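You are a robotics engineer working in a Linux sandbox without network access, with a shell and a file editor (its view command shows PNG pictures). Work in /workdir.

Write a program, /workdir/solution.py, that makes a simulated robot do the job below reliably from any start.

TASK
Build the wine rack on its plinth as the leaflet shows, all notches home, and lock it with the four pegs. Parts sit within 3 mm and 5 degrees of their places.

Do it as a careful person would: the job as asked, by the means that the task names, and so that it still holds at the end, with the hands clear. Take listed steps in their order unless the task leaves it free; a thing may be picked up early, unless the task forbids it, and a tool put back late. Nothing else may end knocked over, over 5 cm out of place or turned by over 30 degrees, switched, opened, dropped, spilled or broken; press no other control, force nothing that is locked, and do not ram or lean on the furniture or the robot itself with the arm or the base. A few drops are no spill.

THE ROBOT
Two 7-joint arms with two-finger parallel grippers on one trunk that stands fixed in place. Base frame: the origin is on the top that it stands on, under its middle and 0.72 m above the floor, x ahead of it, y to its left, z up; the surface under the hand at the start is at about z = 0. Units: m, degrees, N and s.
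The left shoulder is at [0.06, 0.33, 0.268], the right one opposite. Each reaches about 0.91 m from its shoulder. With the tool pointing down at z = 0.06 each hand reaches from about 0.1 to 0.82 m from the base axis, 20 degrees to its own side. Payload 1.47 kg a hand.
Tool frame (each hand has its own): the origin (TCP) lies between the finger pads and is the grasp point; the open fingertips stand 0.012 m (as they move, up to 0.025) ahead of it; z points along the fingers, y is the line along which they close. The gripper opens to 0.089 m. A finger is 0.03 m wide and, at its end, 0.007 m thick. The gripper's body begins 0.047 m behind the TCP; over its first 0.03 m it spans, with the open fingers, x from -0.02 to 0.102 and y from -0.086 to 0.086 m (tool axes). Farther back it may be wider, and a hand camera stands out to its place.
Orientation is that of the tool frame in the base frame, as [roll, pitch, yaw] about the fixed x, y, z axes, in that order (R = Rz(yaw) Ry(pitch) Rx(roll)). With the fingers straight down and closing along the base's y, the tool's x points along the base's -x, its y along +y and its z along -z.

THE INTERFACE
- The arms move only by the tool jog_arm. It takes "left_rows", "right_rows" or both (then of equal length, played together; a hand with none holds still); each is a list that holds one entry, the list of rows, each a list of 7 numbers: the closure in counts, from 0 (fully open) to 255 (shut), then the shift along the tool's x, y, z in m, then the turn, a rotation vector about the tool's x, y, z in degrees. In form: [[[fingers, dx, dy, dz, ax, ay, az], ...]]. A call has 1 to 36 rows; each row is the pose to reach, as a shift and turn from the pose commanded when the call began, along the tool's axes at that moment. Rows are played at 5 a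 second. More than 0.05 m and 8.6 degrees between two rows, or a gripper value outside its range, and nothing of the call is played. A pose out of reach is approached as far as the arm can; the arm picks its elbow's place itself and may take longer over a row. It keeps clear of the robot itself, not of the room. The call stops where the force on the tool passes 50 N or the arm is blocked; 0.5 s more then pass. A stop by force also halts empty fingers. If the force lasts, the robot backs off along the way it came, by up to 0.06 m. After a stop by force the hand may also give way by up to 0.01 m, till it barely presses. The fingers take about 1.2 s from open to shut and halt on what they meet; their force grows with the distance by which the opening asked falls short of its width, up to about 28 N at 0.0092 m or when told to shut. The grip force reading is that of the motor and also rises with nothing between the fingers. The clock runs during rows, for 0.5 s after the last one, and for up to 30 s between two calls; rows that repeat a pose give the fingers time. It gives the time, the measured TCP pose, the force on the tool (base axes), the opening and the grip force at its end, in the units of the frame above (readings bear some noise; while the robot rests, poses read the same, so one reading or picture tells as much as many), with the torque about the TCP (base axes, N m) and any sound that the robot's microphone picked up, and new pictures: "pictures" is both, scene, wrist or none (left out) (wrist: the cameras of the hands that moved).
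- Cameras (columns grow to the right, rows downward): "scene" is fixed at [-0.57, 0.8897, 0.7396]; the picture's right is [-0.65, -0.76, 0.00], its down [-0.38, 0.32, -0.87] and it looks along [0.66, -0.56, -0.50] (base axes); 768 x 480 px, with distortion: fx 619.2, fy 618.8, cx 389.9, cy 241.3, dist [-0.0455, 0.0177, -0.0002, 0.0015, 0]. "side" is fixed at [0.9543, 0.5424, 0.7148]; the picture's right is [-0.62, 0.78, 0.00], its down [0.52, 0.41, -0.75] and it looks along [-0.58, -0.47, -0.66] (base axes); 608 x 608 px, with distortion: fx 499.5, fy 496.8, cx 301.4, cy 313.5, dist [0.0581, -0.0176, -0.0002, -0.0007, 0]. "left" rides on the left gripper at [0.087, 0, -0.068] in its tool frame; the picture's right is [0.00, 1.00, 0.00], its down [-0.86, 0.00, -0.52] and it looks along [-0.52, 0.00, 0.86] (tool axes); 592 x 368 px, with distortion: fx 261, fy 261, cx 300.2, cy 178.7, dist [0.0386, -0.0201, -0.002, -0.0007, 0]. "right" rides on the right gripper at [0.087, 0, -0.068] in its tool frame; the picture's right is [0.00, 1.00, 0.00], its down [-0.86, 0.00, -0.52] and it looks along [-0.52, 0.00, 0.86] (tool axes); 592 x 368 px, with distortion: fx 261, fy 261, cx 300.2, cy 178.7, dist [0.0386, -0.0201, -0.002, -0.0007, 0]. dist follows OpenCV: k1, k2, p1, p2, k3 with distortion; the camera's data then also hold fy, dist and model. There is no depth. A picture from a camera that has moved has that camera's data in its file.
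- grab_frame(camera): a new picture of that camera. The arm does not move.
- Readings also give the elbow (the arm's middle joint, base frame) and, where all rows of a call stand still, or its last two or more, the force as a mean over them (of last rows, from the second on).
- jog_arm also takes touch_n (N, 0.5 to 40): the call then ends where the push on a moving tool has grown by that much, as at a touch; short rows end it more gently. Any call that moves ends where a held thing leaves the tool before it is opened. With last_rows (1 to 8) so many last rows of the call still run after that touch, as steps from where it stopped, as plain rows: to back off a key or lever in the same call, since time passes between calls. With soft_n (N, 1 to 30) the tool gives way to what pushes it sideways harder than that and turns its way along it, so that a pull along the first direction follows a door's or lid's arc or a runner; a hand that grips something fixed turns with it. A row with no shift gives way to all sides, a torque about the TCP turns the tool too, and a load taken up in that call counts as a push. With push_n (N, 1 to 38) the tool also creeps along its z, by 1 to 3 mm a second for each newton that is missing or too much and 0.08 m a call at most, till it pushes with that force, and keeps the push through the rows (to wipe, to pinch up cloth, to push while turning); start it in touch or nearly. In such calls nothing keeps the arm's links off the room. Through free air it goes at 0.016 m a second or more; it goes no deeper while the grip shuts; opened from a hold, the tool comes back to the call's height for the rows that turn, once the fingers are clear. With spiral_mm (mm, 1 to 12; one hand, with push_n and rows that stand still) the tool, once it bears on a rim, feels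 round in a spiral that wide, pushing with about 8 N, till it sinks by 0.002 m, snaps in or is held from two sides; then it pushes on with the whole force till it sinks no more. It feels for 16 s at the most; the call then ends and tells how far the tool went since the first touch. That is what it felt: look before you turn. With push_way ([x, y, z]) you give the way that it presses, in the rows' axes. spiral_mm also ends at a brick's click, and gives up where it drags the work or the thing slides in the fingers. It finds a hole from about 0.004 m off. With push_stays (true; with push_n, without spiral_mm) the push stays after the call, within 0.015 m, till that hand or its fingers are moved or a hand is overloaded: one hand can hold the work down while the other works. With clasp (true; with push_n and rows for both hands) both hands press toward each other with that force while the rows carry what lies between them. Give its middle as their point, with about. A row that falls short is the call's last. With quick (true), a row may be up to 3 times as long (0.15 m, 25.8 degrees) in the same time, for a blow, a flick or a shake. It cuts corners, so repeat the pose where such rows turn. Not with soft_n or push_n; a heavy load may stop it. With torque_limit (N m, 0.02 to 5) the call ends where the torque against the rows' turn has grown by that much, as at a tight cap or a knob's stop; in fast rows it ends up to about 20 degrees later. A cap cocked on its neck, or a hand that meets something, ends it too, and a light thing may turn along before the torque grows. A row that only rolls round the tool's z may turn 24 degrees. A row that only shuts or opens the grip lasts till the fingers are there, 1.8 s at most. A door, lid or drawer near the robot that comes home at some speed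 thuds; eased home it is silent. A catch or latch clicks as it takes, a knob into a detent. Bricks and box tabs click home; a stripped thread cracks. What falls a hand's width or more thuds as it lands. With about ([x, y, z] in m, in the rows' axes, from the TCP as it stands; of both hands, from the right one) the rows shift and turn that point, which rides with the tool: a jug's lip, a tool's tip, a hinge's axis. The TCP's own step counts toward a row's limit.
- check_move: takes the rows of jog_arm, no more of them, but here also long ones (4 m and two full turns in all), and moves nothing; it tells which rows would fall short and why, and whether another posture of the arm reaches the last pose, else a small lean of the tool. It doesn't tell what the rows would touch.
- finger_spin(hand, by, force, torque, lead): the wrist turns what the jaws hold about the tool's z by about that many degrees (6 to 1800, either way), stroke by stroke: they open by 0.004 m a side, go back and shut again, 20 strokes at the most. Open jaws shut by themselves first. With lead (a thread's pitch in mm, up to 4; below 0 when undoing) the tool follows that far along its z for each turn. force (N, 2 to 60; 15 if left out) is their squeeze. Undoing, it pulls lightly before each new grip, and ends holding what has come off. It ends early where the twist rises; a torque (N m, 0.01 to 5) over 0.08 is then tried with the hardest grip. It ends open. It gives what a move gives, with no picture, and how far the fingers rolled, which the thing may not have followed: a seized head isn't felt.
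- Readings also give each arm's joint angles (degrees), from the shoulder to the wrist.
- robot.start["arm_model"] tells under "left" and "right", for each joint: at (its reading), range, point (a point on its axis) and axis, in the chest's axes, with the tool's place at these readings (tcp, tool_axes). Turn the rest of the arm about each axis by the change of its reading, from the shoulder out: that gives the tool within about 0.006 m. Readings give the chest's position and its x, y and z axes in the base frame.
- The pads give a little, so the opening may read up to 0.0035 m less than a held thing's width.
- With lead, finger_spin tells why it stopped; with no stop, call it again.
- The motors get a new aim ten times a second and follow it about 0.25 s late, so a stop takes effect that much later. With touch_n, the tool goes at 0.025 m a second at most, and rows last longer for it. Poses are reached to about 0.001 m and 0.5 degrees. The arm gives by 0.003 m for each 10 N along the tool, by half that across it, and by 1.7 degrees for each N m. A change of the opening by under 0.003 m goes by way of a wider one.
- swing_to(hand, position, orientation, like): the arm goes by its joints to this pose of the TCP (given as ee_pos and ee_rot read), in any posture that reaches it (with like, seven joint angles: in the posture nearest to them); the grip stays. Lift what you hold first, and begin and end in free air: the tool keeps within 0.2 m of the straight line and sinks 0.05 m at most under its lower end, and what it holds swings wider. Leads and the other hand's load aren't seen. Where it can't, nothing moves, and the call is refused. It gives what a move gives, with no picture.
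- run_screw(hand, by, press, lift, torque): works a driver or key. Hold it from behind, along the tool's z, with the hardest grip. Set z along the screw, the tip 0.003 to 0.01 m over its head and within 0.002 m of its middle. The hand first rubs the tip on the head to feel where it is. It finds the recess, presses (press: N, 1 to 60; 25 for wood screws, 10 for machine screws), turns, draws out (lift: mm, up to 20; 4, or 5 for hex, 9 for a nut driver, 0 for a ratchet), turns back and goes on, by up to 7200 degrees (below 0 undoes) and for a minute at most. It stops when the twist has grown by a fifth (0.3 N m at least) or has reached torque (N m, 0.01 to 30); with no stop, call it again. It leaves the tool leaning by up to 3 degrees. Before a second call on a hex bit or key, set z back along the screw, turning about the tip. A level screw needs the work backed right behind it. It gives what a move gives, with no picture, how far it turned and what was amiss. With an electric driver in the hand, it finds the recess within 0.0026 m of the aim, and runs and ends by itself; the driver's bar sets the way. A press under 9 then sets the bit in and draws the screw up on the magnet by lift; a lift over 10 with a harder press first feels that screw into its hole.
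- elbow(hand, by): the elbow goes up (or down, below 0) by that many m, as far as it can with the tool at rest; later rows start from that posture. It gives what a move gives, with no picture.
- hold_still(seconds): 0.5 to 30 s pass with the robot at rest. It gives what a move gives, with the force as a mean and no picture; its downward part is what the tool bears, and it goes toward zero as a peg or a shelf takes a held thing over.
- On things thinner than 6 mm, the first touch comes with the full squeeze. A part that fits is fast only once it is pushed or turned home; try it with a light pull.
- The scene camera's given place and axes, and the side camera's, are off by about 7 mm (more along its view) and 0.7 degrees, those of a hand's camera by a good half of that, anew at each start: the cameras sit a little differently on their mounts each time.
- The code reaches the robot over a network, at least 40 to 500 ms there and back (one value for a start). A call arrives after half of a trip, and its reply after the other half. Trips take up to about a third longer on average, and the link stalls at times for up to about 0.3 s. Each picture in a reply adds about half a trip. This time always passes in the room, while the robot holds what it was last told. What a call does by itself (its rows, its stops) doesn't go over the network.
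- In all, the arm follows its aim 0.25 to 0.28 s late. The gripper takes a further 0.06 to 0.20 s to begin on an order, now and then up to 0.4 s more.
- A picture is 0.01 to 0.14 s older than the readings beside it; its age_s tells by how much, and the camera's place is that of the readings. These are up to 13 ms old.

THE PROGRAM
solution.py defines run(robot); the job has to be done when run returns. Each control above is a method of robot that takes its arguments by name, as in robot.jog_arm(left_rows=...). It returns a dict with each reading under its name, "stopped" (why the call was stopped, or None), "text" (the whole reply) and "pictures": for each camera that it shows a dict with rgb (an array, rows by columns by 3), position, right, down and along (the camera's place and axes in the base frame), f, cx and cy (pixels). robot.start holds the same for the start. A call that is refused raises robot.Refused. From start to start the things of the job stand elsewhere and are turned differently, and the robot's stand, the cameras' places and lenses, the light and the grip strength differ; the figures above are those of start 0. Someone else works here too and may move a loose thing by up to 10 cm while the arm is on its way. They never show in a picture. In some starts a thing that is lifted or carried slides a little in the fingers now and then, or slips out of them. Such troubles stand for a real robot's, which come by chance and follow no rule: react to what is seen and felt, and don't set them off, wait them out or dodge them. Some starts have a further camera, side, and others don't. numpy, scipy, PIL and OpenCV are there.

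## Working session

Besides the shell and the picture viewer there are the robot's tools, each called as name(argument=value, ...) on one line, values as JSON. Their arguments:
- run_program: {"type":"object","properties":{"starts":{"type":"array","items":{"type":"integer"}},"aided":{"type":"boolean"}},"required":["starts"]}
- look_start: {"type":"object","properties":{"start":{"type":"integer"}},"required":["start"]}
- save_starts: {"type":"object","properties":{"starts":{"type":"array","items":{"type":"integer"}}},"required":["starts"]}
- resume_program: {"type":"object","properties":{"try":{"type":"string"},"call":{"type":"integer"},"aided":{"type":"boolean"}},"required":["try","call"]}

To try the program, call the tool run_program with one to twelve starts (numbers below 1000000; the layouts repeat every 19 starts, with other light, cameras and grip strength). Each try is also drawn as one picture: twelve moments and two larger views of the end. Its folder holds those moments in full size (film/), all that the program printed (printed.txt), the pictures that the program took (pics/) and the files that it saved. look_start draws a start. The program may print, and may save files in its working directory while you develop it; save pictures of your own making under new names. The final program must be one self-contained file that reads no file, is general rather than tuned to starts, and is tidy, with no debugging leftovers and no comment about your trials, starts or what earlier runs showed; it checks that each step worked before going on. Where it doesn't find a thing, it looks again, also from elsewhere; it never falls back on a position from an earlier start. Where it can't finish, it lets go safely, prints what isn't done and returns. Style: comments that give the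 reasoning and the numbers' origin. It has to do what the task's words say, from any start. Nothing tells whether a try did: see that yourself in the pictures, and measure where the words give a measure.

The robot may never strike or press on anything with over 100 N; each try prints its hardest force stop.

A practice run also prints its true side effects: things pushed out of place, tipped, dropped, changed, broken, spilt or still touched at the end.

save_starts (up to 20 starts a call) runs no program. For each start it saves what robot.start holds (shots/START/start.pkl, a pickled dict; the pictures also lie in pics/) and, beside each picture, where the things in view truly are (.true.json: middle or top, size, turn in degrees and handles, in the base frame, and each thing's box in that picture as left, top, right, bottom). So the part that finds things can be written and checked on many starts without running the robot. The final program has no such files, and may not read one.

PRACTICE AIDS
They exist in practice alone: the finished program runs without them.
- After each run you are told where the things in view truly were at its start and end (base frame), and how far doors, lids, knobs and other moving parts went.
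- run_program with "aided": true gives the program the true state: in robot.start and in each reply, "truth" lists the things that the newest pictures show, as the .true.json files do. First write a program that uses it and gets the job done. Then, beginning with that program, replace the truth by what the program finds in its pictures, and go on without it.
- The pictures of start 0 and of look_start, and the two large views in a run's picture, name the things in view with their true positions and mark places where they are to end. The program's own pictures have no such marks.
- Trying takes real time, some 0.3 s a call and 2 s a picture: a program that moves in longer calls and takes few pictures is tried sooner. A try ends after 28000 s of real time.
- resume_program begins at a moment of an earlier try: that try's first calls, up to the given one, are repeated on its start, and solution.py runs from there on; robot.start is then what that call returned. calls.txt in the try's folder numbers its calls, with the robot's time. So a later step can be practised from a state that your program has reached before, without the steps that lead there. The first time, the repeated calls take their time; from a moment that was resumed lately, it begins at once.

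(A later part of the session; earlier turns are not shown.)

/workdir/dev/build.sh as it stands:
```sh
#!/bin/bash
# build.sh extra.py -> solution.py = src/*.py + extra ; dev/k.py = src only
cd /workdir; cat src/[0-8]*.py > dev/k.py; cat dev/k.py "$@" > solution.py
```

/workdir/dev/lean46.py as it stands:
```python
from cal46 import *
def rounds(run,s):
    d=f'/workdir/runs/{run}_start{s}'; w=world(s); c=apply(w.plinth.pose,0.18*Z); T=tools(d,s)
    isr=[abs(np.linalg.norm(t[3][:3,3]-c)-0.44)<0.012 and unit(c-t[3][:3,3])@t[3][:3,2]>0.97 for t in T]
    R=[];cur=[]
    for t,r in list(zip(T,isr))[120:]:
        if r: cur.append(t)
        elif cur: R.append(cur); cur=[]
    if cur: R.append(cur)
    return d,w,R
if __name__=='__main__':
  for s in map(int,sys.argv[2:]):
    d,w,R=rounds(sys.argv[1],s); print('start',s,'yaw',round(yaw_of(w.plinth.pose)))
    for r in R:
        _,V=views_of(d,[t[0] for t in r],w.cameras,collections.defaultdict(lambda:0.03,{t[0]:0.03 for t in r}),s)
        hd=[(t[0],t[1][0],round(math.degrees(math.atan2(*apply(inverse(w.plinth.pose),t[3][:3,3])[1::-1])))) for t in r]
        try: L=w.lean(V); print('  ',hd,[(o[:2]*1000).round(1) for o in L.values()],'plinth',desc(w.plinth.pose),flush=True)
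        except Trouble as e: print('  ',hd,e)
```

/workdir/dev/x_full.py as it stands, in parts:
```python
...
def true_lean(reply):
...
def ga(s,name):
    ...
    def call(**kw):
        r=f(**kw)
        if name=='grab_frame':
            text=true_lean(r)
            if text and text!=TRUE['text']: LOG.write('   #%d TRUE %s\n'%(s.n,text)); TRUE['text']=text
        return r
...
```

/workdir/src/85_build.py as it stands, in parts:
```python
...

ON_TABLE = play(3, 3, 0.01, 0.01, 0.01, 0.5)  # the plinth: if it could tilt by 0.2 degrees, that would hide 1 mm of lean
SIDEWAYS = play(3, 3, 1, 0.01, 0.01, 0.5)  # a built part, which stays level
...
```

```bash
cd /workdir && sed -i 's/# the plinth: if it could tilt by 0.2 degrees, that would hide 1 mm of lean/# the plinth; a tilt of 0.2 degrees in its fit would hide 1 mm of lean/' src/85_build.py && dev/build.sh dev/x_common.py dev/x_full.py && python3 -m py_compile solution.py && cd dev && python3 lean46.py 046 129 | sed 's/array//g'; sed -n '/def record/,/def tool/p' ../src/40_motion.py
```

```text
start 129 yaw -1
   [(683, 'r', -151), (686, 'r', -76), (691, 'r', 120)] [([-0.8,  1.8]), ([-0.8,  1.6])] plinth (507.0 -204.1 0.0 | -0.00 -0.00 -1.15)
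    def record(self, reply):
        """Keeps a call's readings, and breaks off the step if they show that a load is gone."""
        self.last = reply
        for hand, load in self.held.items():
            if load and (self.gap(hand) < 0.004 or "%s hand): the held thing left" % hand in (reply["stopped"] or "")):
                load[0].pose, self.held[hand] = self.tool(hand) @ load[1], None
                self.lose(load[0])
                raise Trouble("the %s slipped out of the %s hand" % (load[0], hand))

    def lose(self, body):
        self.bodies.remove(body)
        self.lost.append(body)

    @contextlib.contextmanager
    def attempt(self, hand, posture):
        """Sees to it that a posture which leads to trouble is not planned for again."""
        try:
            yield
        except Trouble:
            self.shunned.append((hand, posture))
            raise

    # ---- clearance

    def balls(self, hand, postures, gap=None, load=None):
        """Centres (n, m, 3) and radii of an arm's balls, with the hand and its load; and how many are the arm's."""
        links = self.arms[hand].links(postures)
        on_arm, link = self.arm_balls[hand]
        on_tool = hand_balls(self.gap(hand) if gap is None else gap)
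        if load is not None:
            carried = load[0].shape.balls
            on_tool = np.vstack([on_tool, np.c_[apply(load[1], carried[:, :3]), carried[:, 3]]])
        tools = links[:, 6] @ self.arms[hand].tool
        centres = [np.einsum("nmij,mj->nmi", links[:, link, :3, :3], on_arm[:, :3]) + links[..., :3, 3][:, link],
                   apply_all(tools, on_tool[:, :3])]
        return np.concatenate(centres, 1), np.r_[on_arm[:, 3], on_tool[:, 3]], len(on_arm)

    def balls_now(self, hand):
        centres, radii, _ = self.balls(hand, self.joints(hand), load=self.held[hand])
        return np.c_[centres[0], radii]

    def gaps(self, centres, radii, skip=()):
        """The least gap of each set of balls (n, m, 3) from the bodies that are in neither hand; 40 mm at most."""
        least = np.full(len(centres), 0.04)
        low, high = centres.min((0, 1)), centres.max((0, 1))
        middle, span = (low + high) / 2, np.linalg.norm(high - low) / 2 + radii.max() + 0.04
        for body in self.bodies:
            if body in skip or any(h and body is h[0] for h in self.held.values()):
                continue
            where, shape = body.pose, body.shape
            local = (middle - where[:3, 3]) @ where[:3, :3]
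            if np.maximum(shape.low - local, local - shape.high).max() < span:
                local = (centres - where[:3, 3]) @ where[:3, :3]
                which, ball = np.nonzero(np.maximum(shape.low - local, local - shape.high).max(-1) < radii + 0.04)
                np.minimum.at(least, which, shape.distance(local[which, ball]) - radii[ball])
        return least

    def clearance(self, hand, postures, gap=None, load=None, skip=(), idle=False, grow=1.0):
        """For each posture the least gap to the bodies, the robot's fixed parts and, with `idle`, the other arm."""
        centres, radii, on_arm = self.balls(hand, postures, gap, load)
        link = self.arm_balls[hand][1]
        least = self.gaps(centres, radii * grow, (*skip, load and load[0]))
        if load:  # it gets 15 mm more room underneath, since it may slide down in the fingers
            carried = slice(-len(load[0].shape.balls), None)
            below = self.gaps(centres[:, carried] - 0.025 * Z, radii[carried], (*skip, load[0]))
            least = np.minimum(least, below + 0.01)
        outer = np.r_[link >= 2, np.ones(len(radii) - on_arm, bool)]
        least = np.minimum(least, between_balls(centres[:, outer], radii[outer] * grow, self.fixed[hand]))
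        for own in np.flatnonzero(link <= 1):  # the hand and its load against the arm's own shoulder and upper arm
            gaps = np.linalg.norm(centres[:, on_arm:] - centres[:, own, None], axis=-1) - radii[on_arm:] - radii[own]
            least = np.minimum(least, gaps.min(1))
        if idle:  # 8 mm more, since the robot refuses a way that its own check finds too near
            least = np.minimum(least, between_balls(centres, radii, self.balls_now(other(hand))) - 0.008)
        return least

    # ---- ways by the joints

    @staticmethod
    def steps(a, b):
        """Postures from a to b, about 20 mm apart at the hand."""
        count = int(abs(b - a) @ (0.6, 0.6, 0.5, 0.5, 0.3, 0.3, 0.2) / 1.5) + 2
        return np.linspace(a, b, count)

    def route(self, hand, start, goal, load=None, idle=False):
        """Postures by which to get from one to another with straight joint moves, or None.

        The direct way is tried first, then ever wider detours."""
        gaps = functools.partial(self.clearance, hand, load=load, idle=idle)
        ends = gaps(np.array([start, goal]))
        if ends[1] < 0:
            return None
        nodes, known = [start, goal], {}
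        floors = [min(self.ROOM, end - 0.002) for end in ends]  # a tight end may be left, but not made tighter

        def free(i, j):
            if (i, j) not in known:
                way = self.steps(nodes[i], nodes[j])
                fading = 1 - np.minimum(np.arange(len(way)) / 5, 1)  # the full room is due 0.1 m from either end
                need = self.ROOM - np.maximum((self.ROOM - floors[i]) * fading, (self.ROOM - floors[j]) * fading[::-1])
                quarters = [k for k in (2, 0, 1, 3) if k < len(way)]
                known[i, j] = known[j, i] = all((gaps(way[k::4]) >= need[k::4]).all() for k in quarters)
            return known[i, j]

        for extra in self._detours(hand, start, goal):
            if len(extra):
                nodes += list(extra[gaps(extra) >= self.ROOM])
                floors += [self.ROOM] * (len(nodes) - len(floors))
            for _ in range(40):
                path = self._shortest(np.array(nodes), known)
                if path is None:
                    break
                if all(free(i, j) for i, j in zip(path, path[1:])):
                    return [nodes[i] for i in path]
        return None

    def _detours(self, hand, start, goal):
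        """Sets of postures over the way between two others: none, then raised ones, drawn-in ones and random ones.

        In this order a load stays as low as it can, and over the bench, which matters should it fall."""
        arm, way = self.arms[hand], np.linspace(start, goal, 4)
        yield []
        for rises in ((0.06, 0.12), (0.19, 0.28, 0.37)):
            raised = [arm.posture(shift(z=rise) @ tool, q) for q, tool in zip(way, arm.forward(way)) for rise in rises]
            yield np.array([q for q in raised if q is not None])
        bends = (-10, 90), (-25, 115), (-45, 135), (10, 60)
        for scattered in (False, True, True):
            extra = [[q[0], lean, 0, bend, q[4] * (not scattered), 180 - lean - bend, q[6]]
                     for q in np.linspace(start, goal, 3) for lean, bend in bends]
            if scattered:
                extra = np.array(extra * 2) + self.random.normal(size=(24, 7)) * (25, 12, 0, 12, 10, 20, 50)
            extra = np.clip(extra, arm.limits[:, 0] + 8, arm.limits[:, 1] - 8)
            extra[:, 5] = np.clip(extra[:, 5], 30, 135)
            yield extra

    @staticmethod
    def _shortest(nodes, known):
        """The shortest chain from node 0 to node 1 over links that are not known to be blocked."""
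        cost = np.linalg.norm((nodes[:, None] - nodes) * (1, 1, 1, 1, 0.5, 0.5, 0.3), axis=-1) + 15
        for (i, j), free in known.items():
            if not free:
                cost[i, j] = np.inf
        total, before = np.r_[0, np.full(len(nodes) - 1, np.inf)], np.zeros(len(nodes), int)
        for _ in range(5):
            reach = total[:, None] + cost
            better = reach.min(0) < total
            total[better], before[better] = reach.min(0)[better], reach.argmin(0)[better]
        if not np.isfinite(total[1]):
            return None
        path = [1]
        while path[-1]:
            path.append(before[path[-1]])
        return path[::-1]

    def retire(self, hand, balls):
        """Takes an arm to a drawn-in or raised posture that is well clear of some balls, on its own side if it can."""
        self.withdraw(hand)
        now, load = self.joints(hand), self.held[hand]
        # With the upper arm upright, the first and third joint would share an axis and the robot could trade them.
        bends = [(-40, 125), (-20, 110), (-55, 120), (12, 110), (-25, 75), (12, 70)]
        bends += [(-30, 50), (12, 45)] * (load is None)
        rests = np.array([(q1, lean, 0, bend, 0, min(180 - lean - bend, 130), np.clip(now[6], -100, 100))
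                          for q1 in range(-110, 71, 20) for lean, bend in bends], float)
        rests = rests[self.clearance(hand, rests, load=load, idle=True) > 0.025]
        centres, radii, _ = self.balls(hand, rests, load=load)
        shoulder = (self.arm_balls[hand][1] < 2).sum()  # this can only turn, so it is judged apart from the rest
        room = np.minimum(between_balls(centres[:, :shoulder], radii[:shoulder], balls), 0.05)
        room += np.minimum(between_balls(centres[:, shoulder:], radii[shoulder:], balls), 0.16)
        rests = rests[np.argsort(abs(rests - now).sum(1) / 4000 + np.maximum(rests[:, 0], 0) / 2000 - room)]
        for rest in rests[np.sort(np.unique(rests[:, 0], return_index=True)[1])][:6]:  # the best for each heading
            way = self.route(hand, now, rest, load, idle=True)
            if way is not None:
                return self.follow(hand, way)
        return None

    def clear_way(self, hand, goal, then, sight):
        """A route to a posture, with the other arm taken off it, off the postures `then` and off the balls `sight`."""
        load, idle = self.held[hand], other(hand)
        way = self.route(hand, self.joints(hand), goal, load)
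        if way is None:
            return None
        postures = np.vstack([goal, *then] + [self.steps(a, b)[::2] for a, b in zip(way, way[1:])])
        centres, radii, _ = self.balls(hand, postures, load=load)
        big = radii > 0.006
        swept = np.c_[centres[:, big].reshape(-1, 3), np.tile(radii[big], len(centres))]
        swept = swept[np.unique(np.round(swept / 0.025), axis=0, return_index=True)[1]]  # one ball to a 25 mm cell
        swept = np.vstack([swept, *sight])
        if between_balls(*self.balls(idle, self.joints(idle), load=self.held[idle])[:2], swept)[0] < 0.06:
            self.retire(idle, swept)
        room = between_balls(centres, radii, self.balls_now(idle))
        if room[:len(then) + 1].min() < 0.012:
            return None
        return way if room.min() > 0.03 else self.route(hand, self.joints(hand), goal, load, idle=True)

    def go(self, hand, goal, then=(), sight=(), yields=True):
        """Takes an arm to a posture. If the other arm `yields`, it makes way for that and the postures in `then`."""
        self.withdraw(hand)
        if yields:
            way = self.clear_way(hand, goal, then, sight)
            if way is None:  # this arm may be what hems the other in, or be in a corner itself
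                self.retire(hand, self.balls_now(other(hand)))
                way = self.clear_way(hand, goal, then, sight)
        else:
            way = self.route(hand, self.joints(hand), goal, self.held[hand], idle=True)
        if way is None:
            self.shunned.append((hand, goal))
            raise Blocked("no free way for the %s arm" % hand)
        self.follow(hand, way)

    def withdraw(self, hand):
        """A hand that is close to things first leaves them in a straight line: along the fingers, or a load upward."""
        load, tool = self.held[hand], self.tool(hand)
        best, way = self.clearance(hand, self.joints(hand), load=load)[0] + 0.002, None
        directions = [Z, unit(Z - tool[:3, 2])] if load else [-tool[:3, 2], unit(Z - tool[:3, 2]), Z]
        for distance, direction in itertools.product((0.04, 0.08), directions):
            if best > 0.014:
                break
            postures = self.line_postures(hand, [shift(*(direction * distance * s)) @ tool for s in (0.3, 0.6, 1)],
                                          self.joints(hand))
            gaps = [-1] if postures is None else self.clearance(hand, postures, load=load)
            if gaps[-1] > best and min(gaps) > min(best, 0.003) - 0.003:
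                best, way = gaps[-1], direction * distance
        if way is not None:
            self.slide(hand, way, pace=0.015)

    def follow(self, hand, way):
        for a, b in zip(way, way[1:]):
            self._swing(hand, a, b)

    def _swing(self, hand, a, b):
        """One straight joint move, in hops. From afar the robot's solver may miss the posture that is asked for and
        take another, the more so the straighter the wrist is. A hop of a few degrees that it refuses is jogged."""
        if abs(a - b).max() < 0.3:
            return
        way = np.linspace(a, b, 9)
        tools = self.arms[hand].forward(way)
        arc, turned = tools[:, :3, 3], sum(apart(s, t)[1] for s, t in zip(tools, tools[1:]))
        bulge = np.linalg.norm(arc - np.linspace(arc[0], arc[-1], 9), axis=1).max()
        short = max(turned, abs(a - b).max()) < np.clip(1.6 * min(a[5], b[5]), 30, 95)
        if short and bulge < 0.12 and arc[:, 2].min() > arc[[0, -1], 2].min() - 0.03:  # well inside swing_to's bounds
            angles = Rotation.from_matrix(tools[-1, :3, :3]).as_euler("xyz", degrees=True)
            try:
                self.record(self.robot.swing_to(hand=hand, position=arc[-1].tolist(), orientation=angles.tolist(),
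                                                like=b.tolist()))
                self.note("   hop", hand, a.round(), b.round(), (self.joints(hand) - b).round())
            except self.robot.Refused:
                self.note("  refused", a, b)
                short = abs(a - b).max() < 12
                if short:
                    self.line(hand, tools[-1])
            if short:
                if self.last["stopped"] or abs(self.joints(hand) - b).max() > 35:
                    self.shunned.append((hand, b))
                    raise Blocked("the %s arm did not get to its posture: %s" % (hand, self.last["stopped"]))
                return
        self._swing(hand, a, way[4])
        self._swing(hand, way[4], b)

    # ---- straight moves of the tool

    def line_postures(self, hand, tools, near=None):
        """Postures that follow tool poses without a jump, or None."""
        out = []
        for tool in tools:
            q = self.arms[hand].posture(tool, out[-1] if out else near)
            if q is None or (out and abs(q - out[-1]).max() > 45):
                return None
            out.append(q)
        return np.array(out)

    def jog(self, hand, changes, **options):
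        """Plays changes of the tool's pose (twists from where the call begins). Returns why it ended early, or None."""
        rows = [[self.counts[hand], *v[:3].tolist(), *np.degrees(v[3:]).tolist()] for v in changes]
        self.record(self.robot.jog_arm(**{hand + "_rows": [rows]}, **options))
        return self.last["stopped"] or ("out of reach" if "out of reach" in self.last["text"] else None)

    def step(self, hand, change=np.eye(4), gap=None, pace=0.03, rest=0, **options):
        """Moves the tool straight by a change of pose in its own axes, `pace` metres to a row."""
        if gap is not None:
            self.counts[hand] = counts_for(gap)
        v = untwist(change)
        rows = max(np.linalg.norm(v[:3]) / pace, np.linalg.norm(v[3:]) / math.radians(6), 1)
        count = min(36 - rest, math.ceil(rows))  # a call takes 36 rows, of up to 8.6 degrees each
        return self.jog(hand, [v * min(i, count) / count for i in range(1, count + rest + 1)], **options)

    def line(self, hand, target, **options):
        """The same, to a pose. Counting from the measured pose takes out the arm's own lasting error."""
        return self.step(hand, inverse(self.tool(hand)) @ target, **options)

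    def slide(self, hand, way, **options):
        """The same, by a shift in the base's axes."""
        return self.line(hand, shift(*way) @ self.tool(hand), **options)

    def creep(self, hand, target, away, distances, **options):
        """Nears a pose in stages, from the direction `away`.

        Each move ends about 0.5 mm off at random, on top of a lasting error. So each stage corrects by ever less
        of what the one before has shown, which comes to the mean of them all."""
        planned = None
        for number, distance in enumerate(distances, 1):
            start = self.tool(hand) if planned is None else blend(planned, self.tool(hand), 1 / number)
            planned = shift(*(away * distance)) @ target
            stopped = self.step(hand, inverse(start) @ planned, **options)
            if stopped:
                return stopped
        return None
```

```bash
cd /workdir && python3 - <<'EOF'
f='dev/x_full.py'; s=open(f).read()
s=s.replace("            text=true_lean(r)\n","            try: text=true_lean(r)\n            except Exception as e: text=repr(e)\n")
open(f,'w').write(s)
EOF
dev/build.sh dev/x_common.py dev/x_full.py && python3 -m py_compile solution.py && sed -n '1,22p' dev/x_full.py
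```

```text
TRUE={'text':None,'seen':{}}
def true_lean(reply):
    t=reply.get('truth')
    if not t: return None
    t=t['things'] if isinstance(t,dict) and 'things' in t else t
    if isinstance(t,dict): t=[x for v in t.values() for x in (v['things'] if isinstance(v,dict) else v)]
    S=TRUE['seen']
    for x in t:
        c=np.array(x['centre'])*1000
        key=next((k for k in S if k[0]==x['name'] and np.linalg.norm(S[k][0]-c)<12),(x['name'],len(S)))
        S[key]=c,x.get('yaw')
    P=[v for k,v in S.items() if k[0]=='rack plinth']
    if not P: return None
    p,yaw=P[-1]; out=[]
    for name,z in (('notched runner',28),('scalloped rail',44),('side panel',98),('scalloped rail',152),('side panel',206),('scalloped rail',260),('dark top bar',278)):
        c=[v[0] for k,v in S.items() if k[0]==name and abs(v[0][2]-z)<3 and np.linalg.norm((v[0]-p)[:2])<152]
        out.append('(%+.1f,%+.1f)'%tuple((np.mean(c,0)-p)[:2]) if len(c)==2 else '--')
    return 'plinth %s '%p[:2].round().astype(int)+' '.join(out)
_record=Mover.record
def record(self,reply):
    try: text=true_lean(reply)
    except Exception as e: text=repr(e)+str(reply.get('truth'))[:300]
```

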